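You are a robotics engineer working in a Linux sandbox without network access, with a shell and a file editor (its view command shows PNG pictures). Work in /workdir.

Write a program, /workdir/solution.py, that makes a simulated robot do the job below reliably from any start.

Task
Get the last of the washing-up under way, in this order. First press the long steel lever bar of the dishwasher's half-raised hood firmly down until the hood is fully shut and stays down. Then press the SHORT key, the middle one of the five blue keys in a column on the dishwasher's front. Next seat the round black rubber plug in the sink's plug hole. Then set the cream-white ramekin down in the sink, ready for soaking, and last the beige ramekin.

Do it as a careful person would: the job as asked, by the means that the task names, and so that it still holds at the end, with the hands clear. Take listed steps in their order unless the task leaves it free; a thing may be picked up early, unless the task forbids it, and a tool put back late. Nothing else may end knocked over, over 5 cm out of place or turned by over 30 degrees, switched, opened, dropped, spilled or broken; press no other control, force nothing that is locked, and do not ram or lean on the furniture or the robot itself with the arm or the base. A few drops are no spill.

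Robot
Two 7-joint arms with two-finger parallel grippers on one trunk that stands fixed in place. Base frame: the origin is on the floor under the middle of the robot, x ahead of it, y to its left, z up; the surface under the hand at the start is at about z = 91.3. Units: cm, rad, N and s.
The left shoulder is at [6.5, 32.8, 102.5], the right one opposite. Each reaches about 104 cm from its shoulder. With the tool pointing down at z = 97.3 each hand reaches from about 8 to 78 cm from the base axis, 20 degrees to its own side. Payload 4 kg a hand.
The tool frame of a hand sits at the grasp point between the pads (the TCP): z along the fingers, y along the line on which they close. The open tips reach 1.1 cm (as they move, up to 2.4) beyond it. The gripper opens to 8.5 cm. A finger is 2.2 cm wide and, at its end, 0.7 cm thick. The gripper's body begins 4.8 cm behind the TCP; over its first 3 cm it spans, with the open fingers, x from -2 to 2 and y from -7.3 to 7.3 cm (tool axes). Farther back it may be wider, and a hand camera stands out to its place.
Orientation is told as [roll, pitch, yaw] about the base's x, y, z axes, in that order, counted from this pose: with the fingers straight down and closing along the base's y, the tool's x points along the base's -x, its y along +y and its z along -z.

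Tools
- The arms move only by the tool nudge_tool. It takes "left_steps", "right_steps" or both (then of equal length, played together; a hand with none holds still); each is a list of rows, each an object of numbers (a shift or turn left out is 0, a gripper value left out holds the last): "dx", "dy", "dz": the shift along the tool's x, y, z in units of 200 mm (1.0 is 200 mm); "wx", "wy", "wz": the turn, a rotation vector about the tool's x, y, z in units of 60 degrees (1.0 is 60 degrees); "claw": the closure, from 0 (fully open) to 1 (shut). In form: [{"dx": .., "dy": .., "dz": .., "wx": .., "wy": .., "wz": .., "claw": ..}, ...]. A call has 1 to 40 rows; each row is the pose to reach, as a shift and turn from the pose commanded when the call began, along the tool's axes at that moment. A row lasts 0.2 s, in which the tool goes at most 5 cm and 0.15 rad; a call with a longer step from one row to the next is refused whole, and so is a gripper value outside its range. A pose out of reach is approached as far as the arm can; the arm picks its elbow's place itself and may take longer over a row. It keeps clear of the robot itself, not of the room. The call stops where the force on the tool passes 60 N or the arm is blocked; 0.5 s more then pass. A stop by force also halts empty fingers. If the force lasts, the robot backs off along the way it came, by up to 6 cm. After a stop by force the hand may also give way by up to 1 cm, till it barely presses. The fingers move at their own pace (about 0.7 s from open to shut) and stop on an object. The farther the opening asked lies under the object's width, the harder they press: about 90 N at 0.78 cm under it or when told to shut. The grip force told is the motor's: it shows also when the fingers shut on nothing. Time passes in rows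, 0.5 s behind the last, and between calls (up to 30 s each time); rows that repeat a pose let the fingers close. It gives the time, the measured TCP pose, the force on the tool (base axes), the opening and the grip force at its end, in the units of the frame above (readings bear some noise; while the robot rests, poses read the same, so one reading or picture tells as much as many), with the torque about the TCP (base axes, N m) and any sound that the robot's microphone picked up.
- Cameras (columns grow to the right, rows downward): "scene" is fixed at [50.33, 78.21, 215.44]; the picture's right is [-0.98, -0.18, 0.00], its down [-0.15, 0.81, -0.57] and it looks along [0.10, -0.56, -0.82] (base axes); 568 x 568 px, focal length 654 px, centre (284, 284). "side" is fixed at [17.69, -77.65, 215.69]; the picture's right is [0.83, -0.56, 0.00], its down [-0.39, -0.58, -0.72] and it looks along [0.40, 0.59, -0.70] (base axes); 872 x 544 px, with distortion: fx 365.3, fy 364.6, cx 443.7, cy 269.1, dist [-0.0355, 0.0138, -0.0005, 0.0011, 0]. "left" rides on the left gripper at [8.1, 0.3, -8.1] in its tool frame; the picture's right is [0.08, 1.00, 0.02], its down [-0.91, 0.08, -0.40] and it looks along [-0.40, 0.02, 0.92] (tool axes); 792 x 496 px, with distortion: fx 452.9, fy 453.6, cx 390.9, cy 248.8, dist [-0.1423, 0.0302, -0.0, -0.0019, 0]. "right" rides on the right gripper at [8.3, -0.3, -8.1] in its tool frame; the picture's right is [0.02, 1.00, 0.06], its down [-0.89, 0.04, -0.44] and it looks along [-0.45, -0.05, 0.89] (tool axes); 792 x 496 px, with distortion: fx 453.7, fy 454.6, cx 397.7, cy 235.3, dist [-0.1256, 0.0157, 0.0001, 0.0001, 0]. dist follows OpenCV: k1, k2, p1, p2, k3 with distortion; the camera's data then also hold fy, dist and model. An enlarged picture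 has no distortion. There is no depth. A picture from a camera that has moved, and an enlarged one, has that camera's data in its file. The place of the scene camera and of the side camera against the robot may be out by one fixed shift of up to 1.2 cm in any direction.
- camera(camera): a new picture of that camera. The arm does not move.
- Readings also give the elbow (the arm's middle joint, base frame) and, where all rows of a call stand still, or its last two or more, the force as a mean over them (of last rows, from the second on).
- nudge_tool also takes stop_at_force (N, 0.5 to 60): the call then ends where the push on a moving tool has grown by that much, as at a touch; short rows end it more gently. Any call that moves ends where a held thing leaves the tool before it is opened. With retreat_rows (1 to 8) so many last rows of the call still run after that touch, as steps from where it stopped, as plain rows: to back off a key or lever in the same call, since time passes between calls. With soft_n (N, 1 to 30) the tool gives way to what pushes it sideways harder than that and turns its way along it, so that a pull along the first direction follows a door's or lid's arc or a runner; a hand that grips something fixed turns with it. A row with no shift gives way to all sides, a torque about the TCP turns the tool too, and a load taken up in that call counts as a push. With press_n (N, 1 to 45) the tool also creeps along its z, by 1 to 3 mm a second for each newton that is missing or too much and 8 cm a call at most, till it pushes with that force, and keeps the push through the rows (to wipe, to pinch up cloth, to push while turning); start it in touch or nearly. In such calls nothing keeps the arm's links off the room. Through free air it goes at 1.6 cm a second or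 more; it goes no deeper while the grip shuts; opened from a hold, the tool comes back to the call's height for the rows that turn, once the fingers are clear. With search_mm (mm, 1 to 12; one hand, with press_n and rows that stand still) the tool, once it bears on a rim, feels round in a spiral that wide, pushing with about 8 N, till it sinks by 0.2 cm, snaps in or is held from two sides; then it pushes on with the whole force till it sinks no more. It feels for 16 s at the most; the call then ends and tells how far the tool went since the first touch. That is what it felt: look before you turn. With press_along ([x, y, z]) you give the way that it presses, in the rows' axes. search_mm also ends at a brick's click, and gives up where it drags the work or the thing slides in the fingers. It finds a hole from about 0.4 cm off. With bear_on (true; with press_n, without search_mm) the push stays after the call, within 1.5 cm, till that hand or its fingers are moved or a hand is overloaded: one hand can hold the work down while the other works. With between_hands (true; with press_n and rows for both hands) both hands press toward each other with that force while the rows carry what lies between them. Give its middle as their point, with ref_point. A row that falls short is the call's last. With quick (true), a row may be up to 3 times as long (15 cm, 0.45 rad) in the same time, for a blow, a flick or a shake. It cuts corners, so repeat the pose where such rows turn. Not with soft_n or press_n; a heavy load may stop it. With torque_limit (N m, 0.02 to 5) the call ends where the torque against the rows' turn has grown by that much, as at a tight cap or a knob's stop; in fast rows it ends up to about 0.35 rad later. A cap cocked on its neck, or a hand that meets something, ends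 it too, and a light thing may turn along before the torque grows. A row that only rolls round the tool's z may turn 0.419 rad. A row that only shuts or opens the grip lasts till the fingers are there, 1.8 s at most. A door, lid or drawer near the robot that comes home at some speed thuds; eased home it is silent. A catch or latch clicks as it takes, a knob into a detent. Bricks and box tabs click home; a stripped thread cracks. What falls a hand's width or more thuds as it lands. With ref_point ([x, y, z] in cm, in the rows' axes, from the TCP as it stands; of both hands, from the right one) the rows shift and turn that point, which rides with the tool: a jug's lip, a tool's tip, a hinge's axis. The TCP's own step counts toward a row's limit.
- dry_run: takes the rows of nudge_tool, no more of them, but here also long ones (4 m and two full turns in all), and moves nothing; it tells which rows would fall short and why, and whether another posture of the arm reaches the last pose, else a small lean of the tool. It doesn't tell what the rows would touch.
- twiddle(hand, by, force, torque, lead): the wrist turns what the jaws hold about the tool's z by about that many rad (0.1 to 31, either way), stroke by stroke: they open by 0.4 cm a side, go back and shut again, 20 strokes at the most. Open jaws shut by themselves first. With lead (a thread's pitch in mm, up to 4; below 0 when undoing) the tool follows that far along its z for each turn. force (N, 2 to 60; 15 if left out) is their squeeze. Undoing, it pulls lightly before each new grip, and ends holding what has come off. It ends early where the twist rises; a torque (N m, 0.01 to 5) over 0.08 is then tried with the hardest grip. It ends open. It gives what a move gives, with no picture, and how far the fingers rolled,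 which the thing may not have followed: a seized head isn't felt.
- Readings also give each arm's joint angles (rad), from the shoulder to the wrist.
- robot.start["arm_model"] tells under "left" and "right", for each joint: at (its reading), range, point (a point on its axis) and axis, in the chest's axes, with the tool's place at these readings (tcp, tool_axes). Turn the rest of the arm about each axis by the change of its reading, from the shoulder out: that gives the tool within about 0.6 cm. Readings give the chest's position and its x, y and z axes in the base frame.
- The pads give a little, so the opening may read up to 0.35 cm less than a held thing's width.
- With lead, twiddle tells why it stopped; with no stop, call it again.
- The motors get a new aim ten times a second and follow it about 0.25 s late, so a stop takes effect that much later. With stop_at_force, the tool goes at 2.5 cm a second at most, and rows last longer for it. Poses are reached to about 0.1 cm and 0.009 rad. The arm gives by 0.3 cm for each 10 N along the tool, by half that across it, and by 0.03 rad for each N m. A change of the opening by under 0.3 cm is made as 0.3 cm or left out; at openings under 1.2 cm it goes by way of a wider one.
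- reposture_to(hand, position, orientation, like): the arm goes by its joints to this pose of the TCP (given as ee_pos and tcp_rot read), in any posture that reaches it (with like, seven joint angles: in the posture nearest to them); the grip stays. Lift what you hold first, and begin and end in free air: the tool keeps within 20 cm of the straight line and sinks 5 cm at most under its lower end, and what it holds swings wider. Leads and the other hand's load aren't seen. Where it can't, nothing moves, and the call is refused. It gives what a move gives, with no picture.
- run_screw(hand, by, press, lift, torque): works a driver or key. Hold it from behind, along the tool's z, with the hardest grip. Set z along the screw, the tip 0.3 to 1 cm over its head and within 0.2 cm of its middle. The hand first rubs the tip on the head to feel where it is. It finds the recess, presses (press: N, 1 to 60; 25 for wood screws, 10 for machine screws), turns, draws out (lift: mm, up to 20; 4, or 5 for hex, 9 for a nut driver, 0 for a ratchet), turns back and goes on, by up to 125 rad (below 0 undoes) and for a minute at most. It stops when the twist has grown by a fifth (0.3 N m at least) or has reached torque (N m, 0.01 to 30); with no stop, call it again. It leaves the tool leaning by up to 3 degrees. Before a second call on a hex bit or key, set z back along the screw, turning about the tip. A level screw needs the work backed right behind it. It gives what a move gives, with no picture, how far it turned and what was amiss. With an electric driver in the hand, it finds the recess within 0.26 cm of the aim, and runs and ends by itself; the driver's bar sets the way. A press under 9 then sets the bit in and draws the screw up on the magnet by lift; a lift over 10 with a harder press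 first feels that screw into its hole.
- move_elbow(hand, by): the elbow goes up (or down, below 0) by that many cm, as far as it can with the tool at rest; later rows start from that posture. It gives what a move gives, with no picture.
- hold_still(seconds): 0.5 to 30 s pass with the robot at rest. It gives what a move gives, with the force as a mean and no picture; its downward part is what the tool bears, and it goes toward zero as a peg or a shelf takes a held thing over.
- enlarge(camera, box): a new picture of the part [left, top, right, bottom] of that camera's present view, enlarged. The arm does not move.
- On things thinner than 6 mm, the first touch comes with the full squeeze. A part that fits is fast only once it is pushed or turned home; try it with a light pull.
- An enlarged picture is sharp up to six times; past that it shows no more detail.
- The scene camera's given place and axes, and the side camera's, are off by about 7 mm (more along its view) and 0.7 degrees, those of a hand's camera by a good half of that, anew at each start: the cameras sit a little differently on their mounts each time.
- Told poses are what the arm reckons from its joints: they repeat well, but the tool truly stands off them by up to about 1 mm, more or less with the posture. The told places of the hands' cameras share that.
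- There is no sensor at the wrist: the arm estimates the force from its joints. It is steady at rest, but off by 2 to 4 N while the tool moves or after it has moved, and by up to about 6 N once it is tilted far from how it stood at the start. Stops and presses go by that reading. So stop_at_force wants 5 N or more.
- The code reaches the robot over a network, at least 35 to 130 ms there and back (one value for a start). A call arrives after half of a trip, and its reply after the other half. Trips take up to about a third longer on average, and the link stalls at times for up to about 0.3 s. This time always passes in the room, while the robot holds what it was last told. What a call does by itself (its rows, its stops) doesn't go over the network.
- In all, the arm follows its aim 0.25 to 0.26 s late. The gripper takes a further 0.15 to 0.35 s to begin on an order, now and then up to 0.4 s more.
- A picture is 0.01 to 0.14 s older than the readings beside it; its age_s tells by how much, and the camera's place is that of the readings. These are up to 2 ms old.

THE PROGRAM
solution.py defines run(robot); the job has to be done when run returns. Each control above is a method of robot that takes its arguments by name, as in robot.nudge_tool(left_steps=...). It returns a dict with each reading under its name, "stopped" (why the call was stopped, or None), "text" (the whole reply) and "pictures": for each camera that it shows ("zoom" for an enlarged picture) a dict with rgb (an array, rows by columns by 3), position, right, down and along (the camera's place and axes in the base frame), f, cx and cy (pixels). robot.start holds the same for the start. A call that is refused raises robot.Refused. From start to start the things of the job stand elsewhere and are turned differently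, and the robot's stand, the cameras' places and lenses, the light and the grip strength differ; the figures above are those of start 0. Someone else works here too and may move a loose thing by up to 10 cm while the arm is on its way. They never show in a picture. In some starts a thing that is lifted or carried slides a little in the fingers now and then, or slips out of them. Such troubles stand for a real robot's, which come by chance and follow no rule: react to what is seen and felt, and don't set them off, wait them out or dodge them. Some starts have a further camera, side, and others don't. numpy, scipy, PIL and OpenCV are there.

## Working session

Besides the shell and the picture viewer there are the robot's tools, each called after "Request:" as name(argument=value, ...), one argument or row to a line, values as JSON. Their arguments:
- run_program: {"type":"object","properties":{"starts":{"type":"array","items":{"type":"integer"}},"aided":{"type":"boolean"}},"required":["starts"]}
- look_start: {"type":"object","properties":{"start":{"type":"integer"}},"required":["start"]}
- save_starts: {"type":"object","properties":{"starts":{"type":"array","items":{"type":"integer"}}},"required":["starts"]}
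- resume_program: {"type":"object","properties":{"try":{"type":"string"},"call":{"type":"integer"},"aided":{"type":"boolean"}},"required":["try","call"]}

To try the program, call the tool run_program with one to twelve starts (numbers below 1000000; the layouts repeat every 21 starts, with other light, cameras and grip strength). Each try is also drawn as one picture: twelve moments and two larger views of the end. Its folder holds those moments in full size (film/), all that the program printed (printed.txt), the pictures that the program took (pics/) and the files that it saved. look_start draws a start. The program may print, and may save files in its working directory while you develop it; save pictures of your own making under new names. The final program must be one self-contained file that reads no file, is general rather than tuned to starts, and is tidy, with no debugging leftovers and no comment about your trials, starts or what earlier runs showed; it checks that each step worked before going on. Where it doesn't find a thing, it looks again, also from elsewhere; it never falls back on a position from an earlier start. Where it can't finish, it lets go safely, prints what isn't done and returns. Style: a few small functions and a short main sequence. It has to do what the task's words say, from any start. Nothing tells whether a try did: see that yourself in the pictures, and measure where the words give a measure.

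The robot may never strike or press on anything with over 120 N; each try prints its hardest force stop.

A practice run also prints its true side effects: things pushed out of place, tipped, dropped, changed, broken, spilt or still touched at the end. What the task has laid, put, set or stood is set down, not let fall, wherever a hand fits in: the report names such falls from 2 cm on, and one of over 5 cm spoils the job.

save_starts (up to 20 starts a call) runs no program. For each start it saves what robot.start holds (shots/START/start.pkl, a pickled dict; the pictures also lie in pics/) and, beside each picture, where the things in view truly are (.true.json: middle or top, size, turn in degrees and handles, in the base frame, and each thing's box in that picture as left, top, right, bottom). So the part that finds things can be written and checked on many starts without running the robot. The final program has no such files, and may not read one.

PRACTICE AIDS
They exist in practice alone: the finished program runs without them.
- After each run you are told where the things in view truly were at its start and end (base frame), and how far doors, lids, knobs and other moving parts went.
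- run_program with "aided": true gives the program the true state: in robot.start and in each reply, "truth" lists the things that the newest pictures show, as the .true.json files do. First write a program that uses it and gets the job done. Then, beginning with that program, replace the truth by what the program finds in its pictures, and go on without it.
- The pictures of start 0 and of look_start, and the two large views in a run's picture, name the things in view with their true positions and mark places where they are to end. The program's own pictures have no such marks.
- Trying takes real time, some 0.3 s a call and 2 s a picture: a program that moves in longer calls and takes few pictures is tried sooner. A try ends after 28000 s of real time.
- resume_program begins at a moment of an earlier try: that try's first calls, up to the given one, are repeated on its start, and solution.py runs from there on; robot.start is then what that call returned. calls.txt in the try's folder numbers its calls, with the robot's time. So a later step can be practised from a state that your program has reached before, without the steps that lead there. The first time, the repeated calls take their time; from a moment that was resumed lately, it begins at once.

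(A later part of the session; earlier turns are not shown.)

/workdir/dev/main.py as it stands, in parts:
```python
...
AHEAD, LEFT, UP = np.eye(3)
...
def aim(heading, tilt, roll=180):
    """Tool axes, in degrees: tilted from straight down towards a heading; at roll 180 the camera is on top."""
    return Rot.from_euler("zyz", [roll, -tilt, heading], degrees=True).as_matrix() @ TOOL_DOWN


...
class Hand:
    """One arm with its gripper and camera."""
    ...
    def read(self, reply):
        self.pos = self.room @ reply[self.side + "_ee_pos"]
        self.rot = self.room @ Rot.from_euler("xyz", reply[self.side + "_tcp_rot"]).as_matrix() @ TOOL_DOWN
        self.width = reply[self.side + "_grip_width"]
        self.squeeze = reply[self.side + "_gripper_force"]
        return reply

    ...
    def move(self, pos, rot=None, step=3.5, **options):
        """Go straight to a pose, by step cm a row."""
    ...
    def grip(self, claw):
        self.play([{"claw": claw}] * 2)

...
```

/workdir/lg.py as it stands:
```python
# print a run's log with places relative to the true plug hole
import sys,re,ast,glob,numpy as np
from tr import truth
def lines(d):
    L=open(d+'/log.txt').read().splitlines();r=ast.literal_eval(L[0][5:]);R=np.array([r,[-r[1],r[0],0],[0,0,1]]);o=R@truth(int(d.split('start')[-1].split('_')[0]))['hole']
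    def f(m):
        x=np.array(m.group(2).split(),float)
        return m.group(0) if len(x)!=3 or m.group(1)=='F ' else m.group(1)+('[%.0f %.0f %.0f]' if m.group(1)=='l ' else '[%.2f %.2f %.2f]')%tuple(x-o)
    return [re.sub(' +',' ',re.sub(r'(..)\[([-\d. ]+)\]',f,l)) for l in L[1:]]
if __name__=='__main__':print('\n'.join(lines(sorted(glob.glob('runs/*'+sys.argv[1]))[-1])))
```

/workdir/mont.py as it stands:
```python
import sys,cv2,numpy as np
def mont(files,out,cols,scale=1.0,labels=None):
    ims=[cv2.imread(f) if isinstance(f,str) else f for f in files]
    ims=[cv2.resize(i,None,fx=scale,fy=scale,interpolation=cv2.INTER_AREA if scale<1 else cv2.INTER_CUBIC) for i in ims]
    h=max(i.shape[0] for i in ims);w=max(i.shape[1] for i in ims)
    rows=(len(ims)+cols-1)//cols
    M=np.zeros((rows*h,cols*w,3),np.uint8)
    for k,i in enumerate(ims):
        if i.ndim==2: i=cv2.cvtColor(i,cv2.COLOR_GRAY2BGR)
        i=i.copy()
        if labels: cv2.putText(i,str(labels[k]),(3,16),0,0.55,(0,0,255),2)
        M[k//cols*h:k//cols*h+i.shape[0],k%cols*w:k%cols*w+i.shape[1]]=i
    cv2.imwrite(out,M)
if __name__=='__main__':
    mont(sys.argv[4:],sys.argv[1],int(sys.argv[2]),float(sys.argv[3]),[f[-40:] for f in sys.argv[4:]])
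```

```bash
cd /workdir && python3 lg.py 012_start1006 | sed 's/ q .* el/ el/' | grep -v colour | awk '/counter_things/{p=1} p' | cut -c1-220 | head -64; sed -n 320,342p dev/main.py
```

```text
>> counter_things -> (90.41, {'beige ramekin': '[9.68 -28.18 28.71]'})
90 nudge_ r 160.7 [0.75 1.64 36.74] F [-0. 1. 1.] w 8.5 el [-29 -25 77] 
91 move_e r 161.6 [0.77 1.63 36.66] F [-0. 1. 1.] w 8.5 el [-29 -25 77] 
92 nudge_ r 164.6 [1.95 -24.11 51.27] F [ 0. 2. -1.] w 8.5 el [-44 -39 83] 
93 move_e r 165.5 [1.94 -24.11 51.27] F [ 0. 2. -0.] w 8.5 el [-44 -39 83] 
95 camera
>> round_things -> (beige ramekin 0.90 [9.92 -28.43 29.01] r3.8, plug 0.67 [30.07 -20.37 29.01] r3.7)
>> search plug -> None
96 nudge_ r 167.7 [1.86 -24.17 51.13] F [ 0. 1. -0.] w 8.5 el [-44 -39 83] 
98 camera
>> round_things -> (beige ramekin 0.90 [9.40 -28.17 31.71] r3.5, plug 0.65 [27.99 -20.76 31.71] r3.4)
>> round_things -> (cream-white ramekin 0.53 [-16.74 19.87 2.74] r3.2, cream-white ramekin 0.52 [16.54 19.35 2.74] r3.2, cream-white ramekin 0.46 [0.16 -1.58 2.74] r3.6)
99 nudge_ r 170.6 [9.94 -22.09 47.24] F [-1. 3. -0.] w 8.5 el [-41 -32 82] 
100 move_e r 171.5 [9.94 -22.08 47.25] F [-0. 3. -1.] w 8.5 el [-41 -32 82] 
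102 camera
>> round_things -> (plug 0.90 [28.12 -20.63 31.71] r3.4, cream-white ramekin 0.46 [18.89 -38.05 31.71] r3.9)
>> round_things -> (cream-white ramekin 0.53 [16.67 19.35 2.74] r3.2)
103 nudge_ r 175.9 [-16.18 -24.11 55.19] F [-1. 1. -0.] w 8.5 el [-47 -48 81] 
104 move_e r 176.8 [-16.16 -24.09 55.18] F [-1. 1. -0.] w 8.5 el [-47 -48 81] 
106 camera
>> round_things -> (cream-white ramekin 0.80 [-23.23 -27.00 31.71] r3.3, plug 0.47 [-11.27 4.98 31.71] r3.3)
>> search cream-white ramekin -> None
107 nudge_ r 182.2 [21.80 -27.14 40.08] F [-0. 2. 0.] w 8.5 el [-24 -26 75] 
108 move_e r 183.8 [21.65 -27.15 40.17] F [-2. 1. -1.] w 8.5 el [-24 -31 76] 
110 camera
>> round_things -> ()
>> round_things -> (plug 0.92 [30.15 -20.21 29.01] r3.7)
>> round_things -> ()
>> glance -> {'plug': '[30.15 -20.21 28.71]'}
111 nudge_ r 186.3 [21.79 -27.19 36.26] F [-1. -0. -0.] w 8.5 el [-22 -30 75] 
112 nudge_ r 188.3 [21.79 -27.19 36.25] F [-1. -0. -1.] w 0.0 el [-22 -30 75] 
113 nudge_ r 190.3 [21.74 -27.18 32.71] F [-1. 1. -0.] w 0.0 el [-21 -30 75] 
114 nudge_ r 194.6 [21.66 -27.16 31.48] F [-0. 2. 1.] w 0.0 el [-21 -30 74] STOP row 19 (right hand): the force on the tool changed by as much as was asked; the 
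115 nudge_ r 196.4 [21.65 -27.19 37.45] F [-1. 1. -1.] w 0.0 el [-23 -31 76] 
116 nudge_ r 198.4 [21.65 -27.19 37.45] F [-1. 1. -1.] w 8.5 el [-23 -31 76] 
117 nudge_ r 200.2 [21.40 -20.59 36.77] F [-1. 3. -2.] w 8.5 el [-26 -24 75] 
119 camera
>> round_things -> (plug 0.77 [34.07 -16.21 29.24] r3.7)
>> glance -> {'plug': '[34.07 -16.21 28.94]'}
120 nudge_ r 202.8 [24.58 -17.93 36.99] F [-1. 3. -1.] w 8.5 el [-20 -25 72] 
121 nudge_ r 204.4 [24.50 -18.06 34.32] F [-1. 4. -1.] w 8.5 el [-18 -25 70] 
123 camera
>> round_things -> (plug 0.69 [33.99 -16.29 29.24] r3.6)
>> glance -> {'plug': '[33.99 -16.29 28.94]'}
>> hover plug -> (10.62, 75.78)
124 nudge_ r 207.4 [24.49 -18.05 34.34] F [-1. 4. -1.] w 4.27 el [-18 -25 70] 
125 nudge_ r 208.4 [27.70 -17.48 32.63] F [-1. 2. -1.] w 4.27 el [-16 -24 68] 
127 camera
>> round_things -> (plug 0.60 [34.23 -16.21 29.24] r3.5)
>> glance -> {'plug': '[34.23 -16.21 28.94]'}
128 nudge_ r 212.8 [30.55 -16.99 31.91] F [-3. 4. 1.] w 4.27 el [-15 -24 67] STOP row 12 (right hand): the force on the tool changed by as much as was asked; the 
>> take plug -> False
129 nudge_ r 213.7 [30.55 -16.98 31.91] F [-3. 4. 1.] w 4.27 el [-15 -24 67] 
130 nudge_ r 215.2 [24.80 -18.01 33.34] F [-0. 3. -0.] w 4.27 el [-18 -24 69] 
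131 nudge_ r 216.2 [24.75 -18.02 34.35] F [-1. 3. 0.] w 4.27 el [-18 -25 70] 
133 camera
>> round_things -> (plug 0.67 [34.07 -16.29 29.24] r3.7)
>> glance -> {'plug': '[34.07 -16.29 28.94]'}
>> hover plug -> (10.62, 75.78)
134 nudge_ r 218.5 [24.75 -18.02 34.36] F [-1. 2. 0.] w 4.27 el [-18 -25 70] 
135 nudge_ r 219.5 [27.75 -17.45 32.63] F [ 0. 3. -1.] w 4.27 el [-16 -24 68] 
137 camera
>> round_things -> (plug 0.61 [34.23 -16.21 29.24] r3.5)
>> glance -> {'plug': '[34.23 -16.21 28.94]'}
        for a, b in sorted(combinations(sights, 2), key=lambda pair: pair[0].score * pair[1].score):
            rays = unit(np.array([a.centre - a.eye, b.centre - b.eye]))
            point, miss = meet([a.eye, b.eye], rays)
            if a.thing is b.thing and miss < 0.3 and rays[0] @ rays[1] < 0.97 and norm(point - a.centre) < 8:
                feet.append((a.thing, point - a.thing.edge * UP))
        if feet:
            height = np.median([foot[2] for _, foot in feet])
            return height, {thing: np.r_[foot[:2], height] for thing, foot in feet if abs(foot[2] - height) < 1.5}
    return None


# ---------------------------------------------------------------- the dishwasher

def find_key(hand):
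    """Find the SHORT key; rolling the camera round it tells how the camera sits."""
    hand.move(hand.shoulder + hand.room @ (20.5, 15, -4.5))
    poses = [((22, 34, -26), aim(10, 80, -90)), ((23, 36, -12), aim(5, 60, -90))]
    poses += [((16, y, z), aim(10, 75, -90)) for y, z in ((44, -16), (44, -28), (24, -28), (24, -16))]
    hand.reposture(hand.shoulder + poses[0][0], poses[0][1], ELBOW_OUT)
    key = fix("SHORT key", hand.tour(hand.shoulder, poses), middle_key, enough=2)[0]
    rounds = [(24, aim(5, 75, -10)), (14, aim(0, 80, 70)), (14, aim(5, 55, -40)), (14, aim(5, 85, -90)),
              (26, aim(5, 80, -90))]
    key, hand.mount = fix("SHORT key", hand.tour(key, [(-far * rot[:, 2], rot) for far, rot in rounds]), middle_key)
```

```bash
cd /workdir && ls runs/012_start1006 runs/012_start1006/pics | head -80 | tr '\n' ' '; echo; ls runs/012_start1018/pics | grep png | head -40 | tr '\n' ' '; echo; python3 lg.py 012_start1006 | sed 's/ q .* el/ el/' | grep STOP | tail -10 | cut -c1-80;  python3 lg.py 012_start1018 | sed 's/ q .* el/ el/' | grep STOP | tail -10 | cut -c1-80; cat tr.py t20.py
```

```text
runs/012_start1006: calls.txt film film.png log.txt pics printed.txt solution.py  runs/012_start1006/pics: 000_left.json 000_left.png 000_right.json 000_right.png 000_scene.json 000_scene.png 000_side.json 000_side.png 006_left.json 006_left.png 009_left.json 009_left.png 013_left.json 013_left.png 017_left.json 017_left.png 021_left.json 021_left.png 024_left.json 024_left.png 028_left.json 028_left.png 033_left.json 033_left.png 036_left.json 036_left.png 040_left.json 040_left.png 061_left.json 061_left.png 065_left.json 065_left.png 079_right.json 079_right.png 082_right.json 082_right.png 085_right.json 085_right.png 089_right.json 089_right.png 092_right.json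 092_right.png 095_right.json 095_right.png 100_right.json 100_right.png 103_right.json 103_right.png 107_right.json 107_right.png 110_right.json 110_right.png 117_right.json 117_right.png 120_right.json 120_right.png 125_right.json 125_right.png 129_right.json 129_right.png 134_right.json 134_right.png 144_right.json 144_right.png 149_right.json 149_right.png 153_right.json 153_right.png 160_right.json 160_right.png 
000_left.png 000_right.png 000_scene.png 000_side.png 006_left.png 009_left.png 013_left.png 017_left.png 021_left.png 024_left.png 028_left.png 033_left.png 037_left.png 040_left.png 063_left.png 066_left.png 079_right.png 083_right.png 086_right.png 090_right.png 093_right.png 096_right.png 101_right.png 104_right.png 108_right.png 111_right.png 118_right.png 123_right.png 134_right.png 139_right.png 146_right.png 150_right.png 157_right.png 161_right.png 168_right.png 172_right.png 179_right.png 183_right.png 190_right.png 194_right.png 
128 nudge_ r 212.8 [30.55 -16.99 31.91] F [-3. 4. 1.] w 4.27 el [-15 -24 67] STO
138 nudge_ r 224.3 [31.79 -16.74 31.83] F [-0. 3. 2.] w 4.27 el [-14 -24 66] STO
148 nudge_ r 235.7 [30.52 -16.91 31.90] F [-1. 4. -1.] w 4.27 el [-15 -24 66] ST
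158 nudge_ r 246.8 [30.45 -16.97 31.87] F [-2. 2. -0.] w 4.27 el [-15 -24 67] ST
168 nudge_ r 257.8 [30.47 -16.94 31.88] F [-3. 3. -2.] w 4.27 el [-15 -24 66] ST
178 nudge_ r 269.1 [30.43 -16.97 31.65] F [-2. 4. -2.] w 4.27 el [-15 -24 66] ST
188 nudge_ r 280.6 [31.39 -16.83 31.88] F [0. 2. 1.] w 4.27 el [-15 -24 66] STOP
198 nudge_ r 292.3 [31.18 -16.82 31.88] F [-2. 2. 0.] w 4.27 el [-15 -24 66] STO
208 nudge_ r 303.5 [30.47 -16.99 31.96] F [0. 3. 0.] w 4.27 el [-15 -24 67] STOP
218 nudge_ r 315.2 [31.73 -16.76 31.79] F [-1. 2. 3.] w 4.27 el [-15 -24 66] STO
114 nudge_ r 204.7 [29.83 -13.66 31.63] F [-3. -2. -0.] w 4.24 el [-15 -22 66] S
124 nudge_ r 217.2 [29.79 -13.71 31.58] F [-4. -3. 1.] w 4.24 el [-15 -23 66] ST
134 nudge_ r 229.5 [29.78 -13.80 31.56] F [-4. -2. 0.] w 4.24 el [-15 -23 66] ST
144 nudge_ r 241.8 [29.81 -13.73 31.57] F [-3. -2. 2.] w 4.24 el [-15 -23 66] ST
154 nudge_ r 254.3 [29.73 -13.65 31.52] F [-5. 0. 0.] w 4.24 el [-15 -23 66] STO
164 nudge_ r 266.7 [29.77 -13.60 31.59] F [-3. -1. 1.] w 4.24 el [-15 -23 66] ST
174 nudge_ r 279.0 [29.75 -13.65 31.59] F [-4. -1. 1.] w 4.24 el [-15 -23 66] ST
184 nudge_ r 291.5 [29.80 -13.66 31.62] F [-4. -2. 1.] w 4.24 el [-15 -23 66] ST
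194 nudge_ r 304.1 [29.76 -13.75 31.60] F [-3. -2. -0.] w 4.24 el [-14 -23 66] S
204 nudge_ r 316.4 [29.75 -13.71 31.57] F [-2. -2. 0.] w 4.24 el [-14 -23 66] ST
import json,pickle,numpy as np
def truth(s):
    t=json.load(open(f'/workdir/shots/{s%21}/pics/000_scene.true.json'))['things']
    g=lambda n:[x for x in t if x['name']==n]
    h=g('hood handle')[0];k=g('short wash key')[0];p=g('sink plug')[0];o=g('plug hole')[0]
    d=np.array(o['top'])-np.array(h['handles'][0])
    return dict(t=t,h=h,key=np.array(k['handles'][0]),kax=np.array(k['axis']),plug=np.array(p['centre']),hole=np.array(o['top']),ram=[np.array(r['centre']) for r in g('ramekin')],ang=np.arctan2(d[1],d[0]))
if __name__=='__main__':
  np.set_printoptions(precision=1,suppress=True,linewidth=200)
  off=np.mean([np.arctan2(truth(s)['kax'][1],truth(s)['kax'][0])-truth(s)['ang'] for s in range(21)]);print(off)
  for s in range(21):
    T=truth(s);a=T['ang']+off
    R=np.array([[np.cos(a),np.sin(a),0],[-np.sin(a),np.cos(a),0],[0,0,1]])
    f=lambda p:R@(np.array(p)-T['hole'])
    if s<2: print('key',f(T['key']),'h',f(T['h']['handles'][0]),f(T['h']['handles'][1]),'piv',f(T['h']['pivot']),'c',f(T['h']['centre']))
    print(s,round(np.degrees(a),1),'base',f([0,0,0]),'Rsh',f([6.5,-32.8,102.5]),'Lsh',f([6.5,32.8,102.5]),'plug',f(T['plug']),[f(r) for r in T['ram']])
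    print('      ',[(x['name'],f(x['centre']).round(0).tolist(),x.get('size')) for x in T['t'] if x['name'] not in('hood handle','short wash key','sink plug','plug hole','sink','ramekin','microfibre cloth','scouring sponge')])
  print([x for x in truth(1)['t'] if x['name'] in('spray tap spout','drain key','long wash key')])
import sys,ast,json,numpy as np
sys.path.insert(0,'dev')
import main as M
from PIL import Image
from tr import truth
np.set_printoptions(precision=2,suppress=True)
def view(run,n):
    d='runs/'+run;r=ast.literal_eval(open(d+'/log.txt').readline()[5:]);R=np.array([r,[-r[1],r[0],0],[0,0,1]])
    p=json.load(open(f'{d}/pics/{n}.json'));p['rgb']=np.array(Image.open(f'{d}/pics/{n}.png').convert('RGB'))
    return M.View(p,R),R@truth(int(run.split('start')[1]))['hole']
if __name__=='__main__':
  M.PLUG=M.PLUG._replace(score=.3)
  for run,n,near in [('008_start31','130_right',(31.3,-13.1,29.2)),('008_start32','186_right',(27.6,-11.7,29.2)),('008_start34','218_right',(-11.5,0,2.8)),('008_start34','191_right',(-3,-11,2.8)),('008_start36','167_right',(-3,-11,2.8)),('008_start36','189_right',(-3,-11,2.8))]:
    v,o=view(run,n);print(run,n,[(s.thing.name[:5],round(float(s.score),2),s.centre-o,round(float(s.radius),1)) for s in M.round_things(v,o+near,12,np.arange(3.2,4,.1),near[2]<20)])
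```

```bash
cd /workdir && python3 mont.py v/a.png 2 1 runs/012_start1006/pics/{144,149,153}_right.png runs/012_start1018/pics/{123,134,139}_right.png
```

```text
(no output)
```

View /workdir/v/a.png

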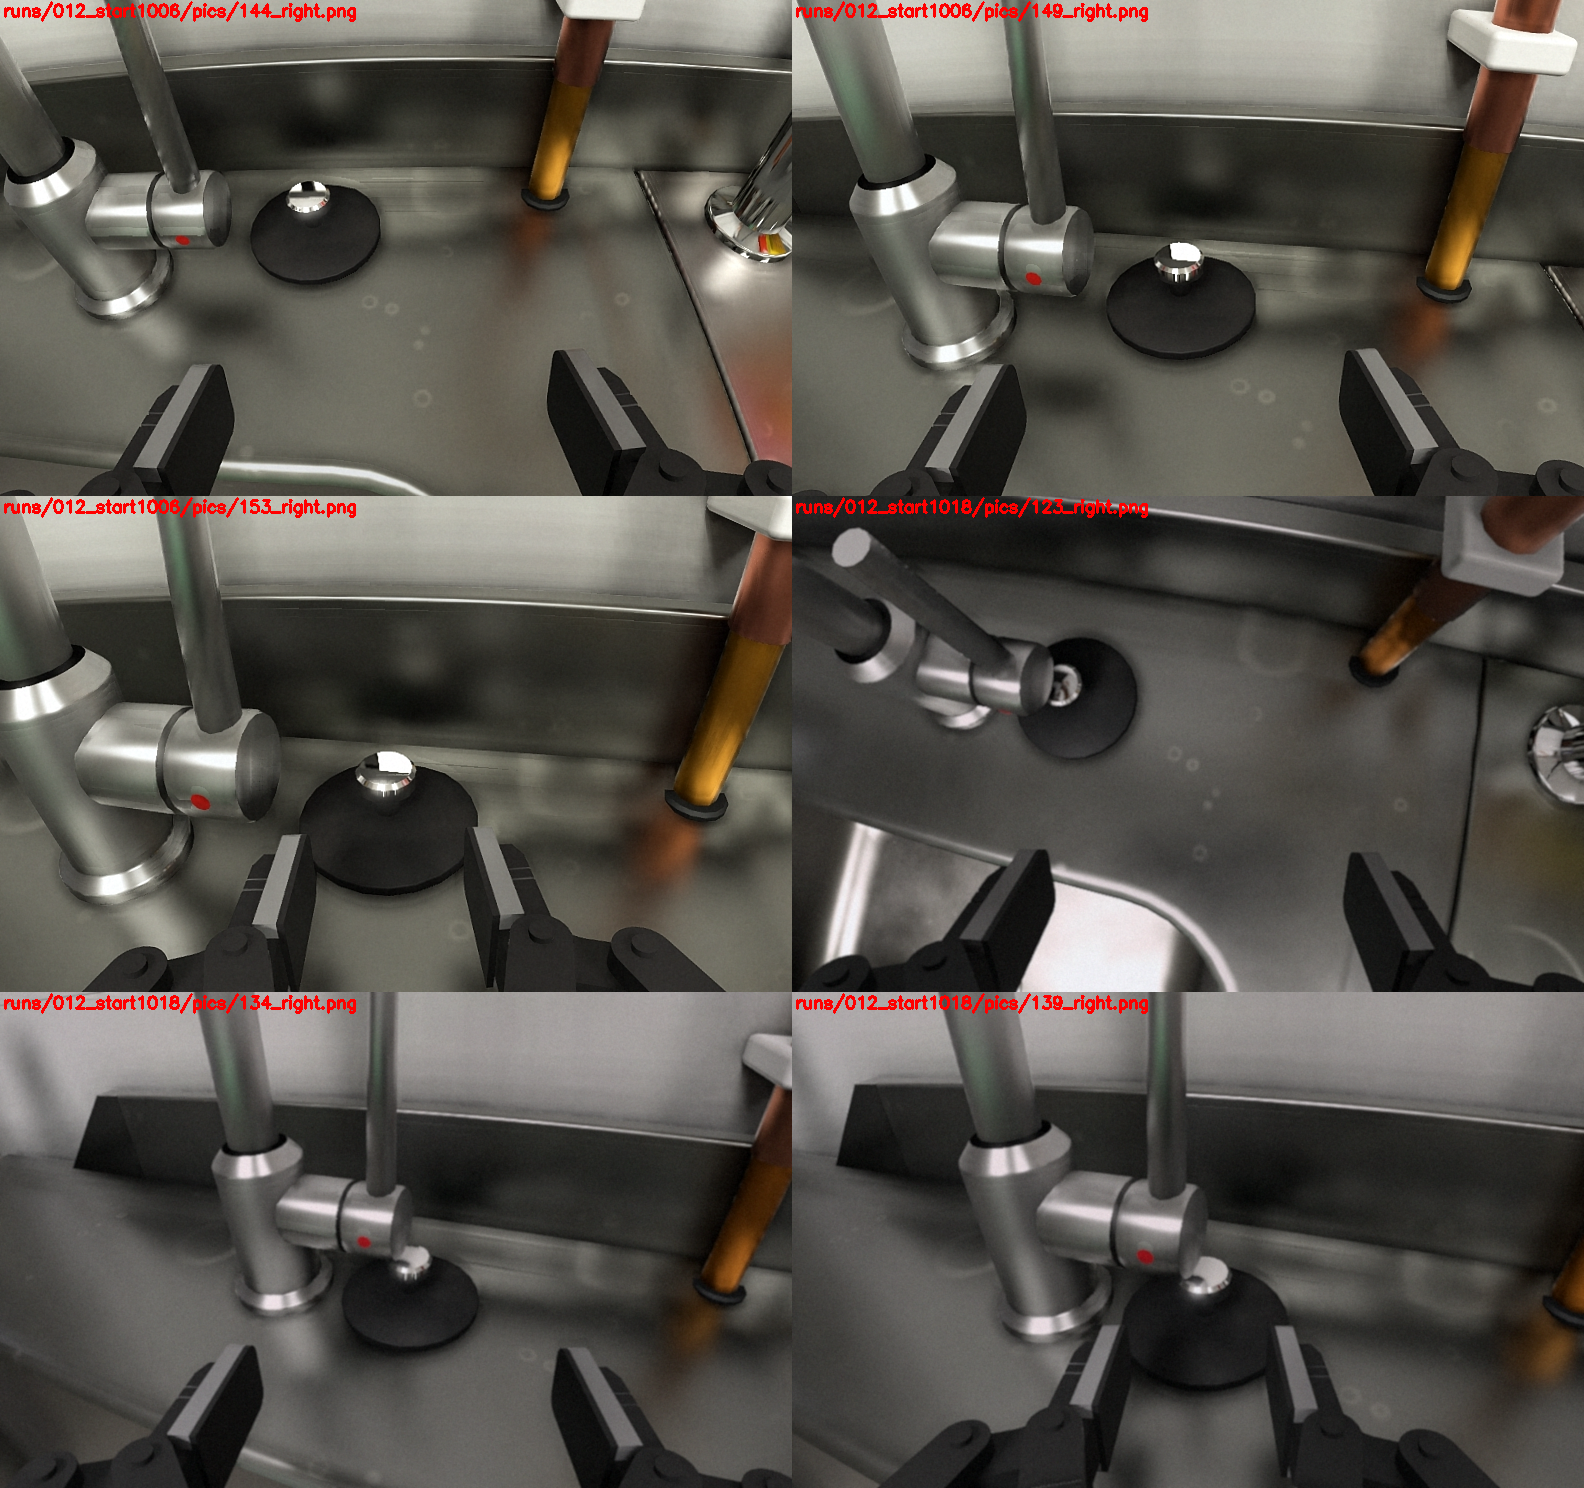

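```bash
cd /workdir && grep -n -A16 "def take" dev/main_v2.py; head -1 runs/012_start1018/log.txt; grep -n "fix plug" runs/012_start1018/log.txt; grep "glance" runs/012_start1018/log.txt | head -3; head -1 runs/012_start1006/log.txt; grep -n "fix plug" runs/012_start1006/log.txt; grep "glance" runs/012_start1006/log.txt | head -4
```

```text
537:    def take(self, thing, rot):
538-        """Grip a thing and lift it; true if it is in the hand."""
539-        hand = self.hand
540-        duck = 0.25 if rot[2, 2] > -0.35 else 0  # nearly level fingers pass under the tap
541-        hold = self.places[thing] + (thing.hold - duck) * UP - thing.depth * rot[:, 2]
542-        hand.grip(thing.claw)
543-        hand.move(hold - 5 * rot[:, 2], rot, step=2)
544-        hand.move(hold, rot, step=0.35, stop_at_force=9)
545-        if norm(hand.pos - hold) < 0.6:
546-            hand.grip(1.0)
547-            if self.holds(thing):
548-                hand.move(hand.pos + 5 * (UP if rot[2, 2] < -0.7 else -rot[:, 2]), step=0.8)
549-                return self.holds(thing)
550-        return False
551-
552-    def set_down(self, thing, place, rot):
553-        """Carry the thing in hand to a place and lower it till it stands; true if it got there."""
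room [0.7454759996828302, -0.6665324702494881, 0.0]
66:>> fix plug hole -> ([68.62 22.31 60.72], [-0.  0. -0. -0.  0. -0.])
92:>> fix plug hole -> ([68.38 22.06 61.69], [ 0.04  0.09 -0.73 -0.    0.   -0.01])
>> glance -> {'plug': '[100.09   8.78  90.76]'}
>> glance -> {'plug': '[100.25   9.02  90.92]'}
>> glance -> {'plug': '[100.09   8.94  90.92]'}
room [0.7443115462311223, -0.6678325554710822, 0.0]
66:>> fix plug hole -> ([70.82 18.06 60.96], [-0.  0. -0.  0. -0.  0.])
92:>> fix plug hole -> ([70.65 18.32 61.44], [ 0.05 -0.04 -0.98  0.   -0.   -0.01])
>> glance -> {'plug': '[100.9   -1.74  90.41]'}
>> glance -> {'plug': '[104.82   2.26  90.64]'}
>> glance -> {'plug': '[104.74   2.18  90.64]'}
>> glance -> {'plug': '[104.98   2.26  90.64]'}
```

```bash
cd /workdir && cp dev/main.py dev/main_v3.py && cat > dev/probe.py <<'E'

np.set_printoptions(precision=1,suppress=True,linewidth=250)
def run(robot):
    p=robot.start['right_ee_pos']
    for r,place,cases in [([0.7454759996828302, -0.6665324702494881, 0.0],(100.2,9.0,90.92),[(16,76,c,h) for c in (.5,.62) for h in (1.75,1.9,2.05,2.2)]+[(16,78,.62,1.95),(28,76,.62,2.0)]),
                          ([0.7443115462311223, -0.6678325554710822, 0.0],(104.85,2.22,90.64),[(10,76,.5,2.05),(10,76,.62,2.05),(20,72,.62,2.2),(20,60,.62,2.3),(10,60,.62,2.3),(28,65,.62,2.3)])]:
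        R=np.array([r,[-r[1],r[0],0],[0,0,1]]);place=np.array(place)
        if norm(R@p-place)>7.2: continue
        hand=Hand(robot,'right',R)
        for he,ti,c,h in cases:
            rot=aim(he,ti);hold=place+h*UP-1.6*rot[:,2]
            hand.move(hold-5*rot[:,2],rot,step=1,stop_at_force=12);hand.grip(c)
            f0=R@robot.hold_still(seconds=.5)['right_ft_force'];out=[]
            for d in (3,2.4,1.8,1.4,1.1,.8,.6,.4,.2,0):
                hand.move(hold-d*rot[:,2],rot,step=.3,stop_at_force=14)
                f=R@hand.read(robot.hold_still(seconds=.5))['right_ft_force']-f0
                if norm(f)>3.5: out.append('%.1f:%s e%s'%(d,f.round(),(rot.T@(hand.pos-hold)).round(1)))
                if norm(f)>11:break
            print(he,ti,hand.width,h,'err',(rot.T@(hand.pos-hold)).round(2).tolist(),*out)
            hand.move(hold-5*rot[:,2],rot,step=1)
E
cat dev/main.py dev/probe.py > solution.py
```

```text
(no output)
```

Request:
resume_program(
  try="012_start1018",
  call=113,
)

```text
start 1018: the program ran to its end; ended at 201 s after 0 calls; force stops 0; side effects: none; picture: runs/013_start1018/film.png
truly, at the start (base frame, cm): hood handle middle [92.3, 41.6, 151.6], turned to 30.0 degrees (shut 0.0, open 60.0); short wash key middle [60.9, 31.5, 68.6], slid to -0.0 (shut 0.0, open 0.2); sink plug middle [80.6, -60.0, 92.2], turned -3.0 degrees; plug hole top [65.7, -29.1, 61.9], turned -132.0 degrees; ramekin middle [42.3, -46.0, 92.3], turned -134.0 degrees; sink top [65.7, -29.1, 61.9], turned -132.0 degrees; ramekin middle [51.4, -54.2, 92.3], turned -132.0 degrees; microfibre cloth middle [46.1, -14.5, 91.7], its own corners [[45.0, -2.6, 89.7], [44.6, -3.4, 91.4], [57.8, -13.9, 89.2], [56.6, -13.0, 87.7]], 46%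 lying open; lid middle [17.8, -56.0, 103.9], turned -59.0 degrees; stain powder tub middle [17.8, -56.0, 97.8], turned -59.0 degrees; microfibre cloth middle [56.1, -4.4, 91.5], its own corners [[52.0, 5.3, 90.9], [53.1, 4.3, 93.2], [65.7, -6.2, 89.8], [63.8, -2.9, 87.2]], 48% lying open; scouring sponge middle [64.8, 6.0, 93.1]
truly, at the end (base frame, cm): hood handle middle [96.8, 37.5, 125.5], turned to -0.0 degrees (shut 0.0, open 60.0); short wash key middle [60.9, 31.5, 68.6], slid to -0.0 (shut 0.0, open 0.2); sink plug middle [80.6, -60.0, 92.2], turned -3.0 degrees; ramekin middle [42.3, -46.0, 92.3], turned -134.0 degrees; ramekin middle [51.4, -54.2, 92.3], turned -132.0 degrees; tap lever middle [80.9, -58.9, 97.7], turned to 0.0 degrees (shut 0.0, open 40.0); drain key middle [60.9, 31.5, 73.8], slid to -0.0 (shut 0.0, open 0.2); long wash key middle [60.9, 31.5, 71.2], slid to -0.0 (shut 0.0, open 0.2); rinse key middle [60.9, 31.5, 66.0], slid to -0.0 (shut 0.0, open 0.2); power key middle [60.9, 31.5, 63.2], slid to -0.0 (shut 0.0, open 0.2); stopcock stop tap middle [68.7, -70.5, 118.5], turned to 85.0 degrees (shut 0.0, open 85.0); soap pump middle [62.6, -80.6, 111.0], slid to -0.0 (shut 0.0, open 1.3); spray tap spout middle [78.7, -48.8, 127.0], turned to 0.0 degrees (shut 0.0, open 60.0); washing-up liquid bottle middle [101.0, -29.1, 102.6], turned -150.0 degrees; lid middle [101.0, -29.1, 113.9], turned -150.0 degrees
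truly, parts that move: hood handle turns from 0 (shut) to 60 (open) degrees: 30 at the start, -0 to 30 on the way, -0 at the end; short wash key slides from 0 (shut) to 2 (open) mm: -0 at the start, -0 to 2 on the way, -0 at the end; drain key slides from 0 (shut) to 2 (open) mm: -0 at the start, -0 to -0 on the way, -0 at the end; long wash key slides from 0 (shut) to 2 (open) mm: -0 at the start, -0 to -0 on the way, -0 at the end; rinse key slides from 0 (shut) to 2 (open) mm: -0 at the start, -0 to -0 on the way, -0 at the end; power key slides from 0 (shut) to 2 (open) mm: -0 at the start, -0 to -0 on the way, -0 at the end; right slide block turns from -2 (shut) to 62 (open) degrees: 30 at the start, -0 to 30 on the way, -0 at the end; dishwasher hood slides from 0 (shut) to 495 (open) mm: 243.8 at the start, 0.3 to 243.8 on the way, 0.3 at the end
```

Request:
resume_program(
  try="012_start1006",
  call=127,
)

```text
start 1006: the program ran to its end; ended at 210 s after 0 calls; force stops 0; side effects: none; picture: runs/014_start1006/film.png
truly, at the start (base frame, cm): hood handle middle [91.3, 37.3, 151.4], turned to 30.0 degrees (shut 0.0, open 60.0); short wash key middle [59.9, 27.1, 68.4], slid to -0.0 (shut 0.0, open 0.2); sink plug middle [74.0, -68.7, 92.1], turned 148.0 degrees; plug hole top [65.0, -33.5, 61.7], turned -132.0 degrees; ramekin middle [29.7, -38.0, 92.1], turned -161.0 degrees; sink top [65.0, -33.5, 61.7], turned -132.0 degrees; ramekin middle [53.3, -60.7, 92.1], turned 149.0 degrees; microfibre cloth middle [45.3, -19.0, 91.5], its own corners [[44.2, -7.1, 89.6], [43.8, -7.9, 91.3], [57.0, -18.4, 89.0], [55.8, -17.5, 87.5]], 46% lying open; microfibre cloth middle [55.3, -8.8, 91.3], its own corners [[51.1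, 0.9, 90.8], [52.2, -0.2, 93.0], [64.9, -10.6, 89.6], [63.0, -7.3, 87.0]], 48% lying open; tumbler middle [42.4, -70.6, 95.9], turned -41.0 degrees
truly, at the end (base frame, cm): hood handle middle [95.8, 33.2, 125.4], turned to -0.0 degrees (shut 0.0, open 60.0); short wash key middle [59.9, 27.1, 68.4], slid to -0.0 (shut 0.0, open 0.2); sink plug middle [79.8, -68.3, 92.1], turned 148.0 degrees; plug hole top [65.0, -33.5, 61.7], turned -132.0 degrees; ramekin middle [29.7, -38.0, 92.1], turned -161.0 degrees; sink top [65.0, -33.5, 61.7], turned -132.0 degrees; ramekin middle [53.3, -60.7, 92.1], turned 149.0 degrees; tap lever middle [80.3, -63.2, 97.6], turned to 0.0 degrees (shut 0.0, open 40.0); drain key middle [59.9, 27.1, 73.6], slid to -0.0 (shut 0.0, open 0.2); long wash key middle [59.9, 27.1, 71.0], slid to -0.0 (shut 0.0, open 0.2); rinse key middle [59.9, 27.1, 65.8], slid to -0.0 (shut 0.0, open 0.2); stopcock stop tap middle [68.1, -74.9, 118.3], turned to 85.0 degrees (shut 0.0, open 85.0); power key middle [59.9, 27.1, 63.0], slid to -0.0 (shut 0.0, open 0.2); soap pump middle [62.1, -85.0, 110.8], slid to -0.0 (shut 0.0, open 1.3); tumbler middle [42.4, -70.6, 95.9], turned -41.0 degrees; spray tap spout middle [78.0, -53.2, 126.8], turned to 0.0 degrees (shut 0.0, open 60.0)
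truly, parts that move: hood handle turns from 0 (shut) to 60 (open) degrees: 30 at the start, -0 to 30 on the way, -0 at the end; short wash key slides from 0 (shut) to 2 (open) mm: -0 at the start, -0 to 1.3 on the way, -0 at the end; drain key slides from 0 (shut) to 2 (open) mm: -0 at the start, -0 to -0 on the way, -0 at the end; long wash key slides from 0 (shut) to 2 (open) mm: -0 at the start, -0 to -0 on the way, -0 at the end; rinse key slides from 0 (shut) to 2 (open) mm: -0 at the start, -0 to -0 on the way, -0 at the end; power key slides from 0 (shut) to 2 (open) mm: -0 at the start, -0 to -0 on the way, -0 at the end; right slide block turns from -2 (shut) to 62 (open) degrees: 30 at the start, -0 to 30 on the way, -0 at the end; dishwasher hood slides from 0 (shut) to 495 (open) mm: 140.7 at the start, 0.3 to 140.7 on the way, 0.3 at the end
```

```bash
cd /workdir && sed -i 's/>7.2: continue/>8: continue/' dev/probe.py && cat dev/main.py dev/probe.py > solution.py
```

```text
(no output)
```

Request:
resume_program(
  try="012_start1018",
  call=113,
)

```text
start 1018: the program ran to its end; ended at 436 s after 208 calls; force stops 0; side effects: the hand isn't clear of ramekin; picture: runs/015_start1018/film.png
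truly, at the start (base frame, cm): hood handle middle [92.3, 41.6, 151.6], turned to 30.0 degrees (shut 0.0, open 60.0); short wash key middle [60.9, 31.5, 68.6], slid to -0.0 (shut 0.0, open 0.2); sink plug middle [80.6, -60.0, 92.2], turned -3.0 degrees; plug hole top [65.7, -29.1, 61.9], turned -132.0 degrees; ramekin middle [42.3, -46.0, 92.3], turned -134.0 degrees; sink top [65.7, -29.1, 61.9], turned -132.0 degrees; ramekin middle [51.4, -54.2, 92.3], turned -132.0 degrees; microfibre cloth middle [46.1, -14.5, 91.7], its own corners [[45.0, -2.6, 89.7], [44.6, -3.4, 91.4], [57.8, -13.9, 89.2], [56.6, -13.0, 87.7]], 46% lying open; lid middle [17.8, -56.0, 103.9], turned -59.0 degrees; stain powder tub middle [17.8, -56.0, 97.8], turned -59.0 degrees; microfibre cloth middle [56.1, -4.4, 91.5], its own corners [[52.0, 5.3, 90.9], [53.1, 4.3, 93.2], [65.7, -6.2, 89.8], [63.8, -2.9, 87.2]], 48% lying open; scouring sponge middle [64.8, 6.0, 93.1]
truly, at the end (base frame, cm): hood handle middle [96.8, 37.5, 125.5], turned to -0.0 degrees (shut 0.0, open 60.0); short wash key middle [60.9, 31.5, 68.6], slid to -0.0 (shut 0.0, open 0.2); sink plug middle [76.5, -58.5, 92.2], turned -5.0 degrees; ramekin middle [42.3, -46.0, 92.3], turned -134.0 degrees; ramekin middle [51.4, -54.2, 92.3], turned -132.0 degrees; tap lever middle [80.9, -58.9, 97.7], turned to -0.0 degrees (shut 0.0, open 40.0); drain key middle [60.9, 31.5, 73.8], slid to -0.0 (shut 0.0, open 0.2); long wash key middle [60.9, 31.5, 71.2], slid to -0.0 (shut 0.0, open 0.2); rinse key middle [60.9, 31.5, 66.0], slid to -0.0 (shut 0.0, open 0.2); power key middle [60.9, 31.5, 63.2], slid to -0.0 (shut 0.0, open 0.2); stopcock stop tap middle [68.7, -70.5, 118.5], turned to 85.0 degrees (shut 0.0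, open 85.0); soap pump middle [62.6, -80.6, 111.0], slid to -0.0 (shut 0.0, open 1.3); spray tap spout middle [78.7, -48.8, 127.0], turned to 0.0 degrees (shut 0.0, open 60.0); washing-up liquid bottle middle [101.0, -29.1, 102.6], turned -150.0 degrees; lid middle [101.0, -29.1, 113.9], turned -150.0 degrees
truly, parts that move: hood handle turns from 0 (shut) to 60 (open) degrees: 30 at the start, -0 to 30 on the way, -0 at the end; short wash key slides from 0 (shut) to 2 (open) mm: -0 at the start, -0 to -0 on the way, -0 at the end; tap lever turns from 0 (shut) to 40 (open) degrees: 0 at the start, 0 to 0 on the way, -0 at the end; drain key slides from 0 (shut) to 2 (open) mm: -0 at the start, -0 to -0 on the way, -0 at the end; long wash key slides from 0 (shut) to 2 (open) mm: -0 at the start, -0 to -0 on the way, -0 at the end; rinse key slides from 0 (shut) to 2 (open) mm: -0 at the start, -0 to -0 on the way, -0 at the end; power key slides from 0 (shut) to 2 (open) mm: -0 at the start, -0 to -0 on the way, -0 at the end; stopcock stop tap turns from 0 (shut) to 85 (open) degrees: 85 at the start, 85 to 85 on the way, 85 at the end
16 76 4.24 1.75 err [0.12, -0.06, -0.57] 0.6:[-3. -1.  4.] e[ 0.1 -0.  -0.6] 0.4:[-4. -1.  5.] e[ 0.1 -0.  -0.6] 0.2:[-13.  -3.   9.] e[ 0.1 -0.1 -0.6]
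16 76 4.24 1.9 err [-0.09, -0.02, -0.57] 0.4:[-8. -0.  2.] e[ 0.  -0.  -0.6] 0.2:[-17.  -2.   5.] e[-0.1 -0.  -0.6]
16 76 4.24 2.05 err [-0.16, 0.01, -0.56] 0.4:[-7. -3.  0.] e[-0.1  0.  -0.6] 0.2:[-14.  -6.   2.] e[-0.2  0.  -0.6]
16 76 4.24 2.2 err [-0.1, -0.06, -0.54] 1.8:[-2. -1. -3.] e[ 0.  -0.  -1.8] 1.4:[-4. -1. -3.] e[-0.1  0.  -1.5] 1.1:[-3. -1. -5.] e[-0.1  0.1 -1.1] 0.8:[-5. -2. -5.] e[-0.1  0.  -0.8] 0.6:[-6. -2. -5.] e[-0.1 -0.  -0.6] 0.4:[-9. -2. -5.] e[-0.1 -0.  -0.6] 0.2:[-17.  -4.  -2.] e[-0.1 -0.1 -0.5]
16 76 3.24 1.75 err [0.17, -0.03, -0.55] 0.8:[-1. -2.  4.] e[ 0.1  0.  -0.8] 0.6:[-2. -3.  5.] e[ 0.1 -0.  -0.7] 0.4:[-7. -2.  7.] e[ 0.1 -0.1 -0.6] 0.2:[-14.  -5.  13.] e[ 0.2 -0.  -0.5]
16 76 3.24 1.9 err [-0.13, -0.06, -0.57] 0.4:[-5. -0.  2.] e[-0.1 -0.1 -0.6] 0.2:[-13.  -2.   2.] e[-0.1 -0.1 -0.6]
16 76 3.24 2.05 err [-0.08, 0.01, -0.55] 0.4:[-7. -3. -1.] e[ 0.   0.  -0.6] 0.2:[-15.  -4.   1.] e[-0.1  0.  -0.5]
16 76 3.24 2.2 err [-0.13, 0.03, -0.59] 1.8:[-3. -1. -3.] e[-0.1  0.  -1.9] 1.4:[-5. -1. -4.] e[-0.1 -0.1 -1.4] 1.1:[-5. -0. -5.] e[-0.1 -0.1 -1.2] 0.8:[-6.  0. -6.] e[-0.1 -0.  -0.8] 0.6:[-7. -0. -8.] e[-0.1  0.  -0.7] 0.4:[-11.  -1.  -6.] e[-0.1  0.  -0.6]
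16 78 3.24 1.95 err [-0.0, -0.07, -0.72] 0.8:[-4. -0. -0.] e[ 0.1 -0.  -0.8] 0.6:[-7. -1.  2.] e[ 0.1 -0.1 -0.8] 0.4:[-15.  -2.   4.] e[-0.  -0.1 -0.7]
28 76 3.24 2.0 err [-0.12, 0.18, -1.64] 1.4:[-7. -5.  4.] e[-0.   0.1 -1.7] 1.1:[-17.  -9.   7.] e[-0.1  0.2 -1.6]
```

Request:
resume_program(
  try="012_start1006",
  call=127,
)

```text
start 1006: the program ran to its end; ended at 349 s after 120 calls; force stops 0; side effects: none; picture: runs/016_start1006/film.png
truly, at the start (base frame, cm): hood handle middle [91.3, 37.3, 151.4], turned to 30.0 degrees (shut 0.0, open 60.0); short wash key middle [59.9, 27.1, 68.4], slid to -0.0 (shut 0.0, open 0.2); sink plug middle [74.0, -68.7, 92.1], turned 148.0 degrees; plug hole top [65.0, -33.5, 61.7], turned -132.0 degrees; ramekin middle [29.7, -38.0, 92.1], turned -161.0 degrees; sink top [65.0, -33.5, 61.7], turned -132.0 degrees; ramekin middle [53.3, -60.7, 92.1], turned 149.0 degrees; microfibre cloth middle [45.3, -19.0, 91.5], its own corners [[44.2, -7.1, 89.6], [43.8, -7.9, 91.3], [57.0, -18.4, 89.0], [55.8, -17.5, 87.5]], 46% lying open; microfibre cloth middle [55.3, -8.8, 91.3], its own corners [[51.1, 0.9, 90.8], [52.2, -0.2, 93.0], [64.9, -10.6, 89.6], [63.0, -7.3, 87.0]], 48% lying open; tumbler middle [42.4, -70.6, 95.9], turned -41.0 degrees
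truly, at the end (base frame, cm): hood handle middle [95.8, 33.2, 125.4], turned to -0.0 degrees (shut 0.0, open 60.0); short wash key middle [59.9, 27.1, 68.4], slid to -0.0 (shut 0.0, open 0.2); sink plug middle [79.7, -68.3, 92.1], turned 148.0 degrees; plug hole top [65.0, -33.5, 61.7], turned -132.0 degrees; ramekin middle [29.7, -38.0, 92.1], turned -161.0 degrees; sink top [65.0, -33.5, 61.7], turned -132.0 degrees; ramekin middle [53.3, -60.7, 92.1], turned 149.0 degrees; tap lever middle [80.3, -63.2, 97.6], turned to 0.0 degrees (shut 0.0, open 40.0); drain key middle [59.9, 27.1, 73.6], slid to -0.0 (shut 0.0, open 0.2); long wash key middle [59.9, 27.1, 71.0], slid to -0.0 (shut 0.0, open 0.2); stopcock stop tap middle [68.1, -74.9, 118.3], turned to 85.0 degrees (shut 0.0, open 85.0); rinse key middle [59.9, 27.1, 65.8], slid to -0.0 (shut 0.0, open 0.2); soap pump middle [62.1, -85.0, 110.8], slid to -0.0 (shut 0.0, open 1.3); power key middle [59.9, 27.1, 63.0], slid to -0.0 (shut 0.0, open 0.2); tumbler middle [42.4, -70.6, 95.9], turned -41.0 degrees; spray tap spout middle [78.0, -53.2, 126.8], turned to 0.0 degrees (shut 0.0, open 60.0)
truly, parts that move: hood handle turns from 0 (shut) to 60 (open) degrees: 30 at the start, -0 to 30 on the way, -0 at the end; short wash key slides from 0 (shut) to 2 (open) mm: -0 at the start, -0 to -0 on the way, -0 at the end; tap lever turns from 0 (shut) to 40 (open) degrees: 0 at the start, 0 to 0 on the way, 0 at the end; drain key slides from 0 (shut) to 2 (open) mm: -0 at the start, -0 to -0 on the way, -0 at the end; long wash key slides from 0 (shut) to 2 (open) mm: -0 at the start, -0 to -0 on the way, -0 at the end; rinse key slides from 0 (shut) to 2 (open) mm: -0 at the start, -0 to -0 on the way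, -0 at the end; stopcock stop tap turns from 0 (shut) to 85 (open) degrees: 85 at the start, 85 to 85 on the way, 85 at the end; power key slides from 0 (shut) to 2 (open) mm: -0 at the start, -0 to -0 on the way, -0 at the end
10 76 4.27 2.05 err [0.32, 0.04, -0.98] 1.8:[-9. -3.  4.] e[-0.2 -0.1 -2.1] 1.4:[2. 1. 3.] e[-0.1  0.  -2. ] 1.1:[-1.  1.  6.] e[ 0.2 -0.  -1.2] 0.8:[-5. -2. 12.] e[ 0.3  0.  -1. ]
10 76 3.29 2.05 err [0.29, -0.02, -0.91] 1.8:[-1.  2.  3.] e[ 0.1 -0.  -1.8] 1.4:[-4. -0.  7.] e[ 0.2 -0.  -1.5] 1.1:[-5. -1.  9.] e[ 0.3 -0.  -1.2] 0.8:[-8. -2. 12.] e[ 0.3 -0.  -0.9]
20 72 3.29 2.2 err [-0.04, 0.01, -0.04]
20 60 3.29 2.3 err [-0.04, 0.02, -0.39] 0.2:[-5. -4.  3.] e[ 0.1 -0.  -0.4] 0.0:[-13.  -8.   5.] e[-0.   0.  -0.4]
10 60 3.29 2.3 err [-0.0, 0.02, -1.3] 1.1:[-5. -1.  3.] e[-0.   0.  -1.3] 0.8:[-15.  -5.   6.] e[-0.   0.  -1.3]
28 65 3.29 2.3 err [-0.0, 0.06, 0.01]
```

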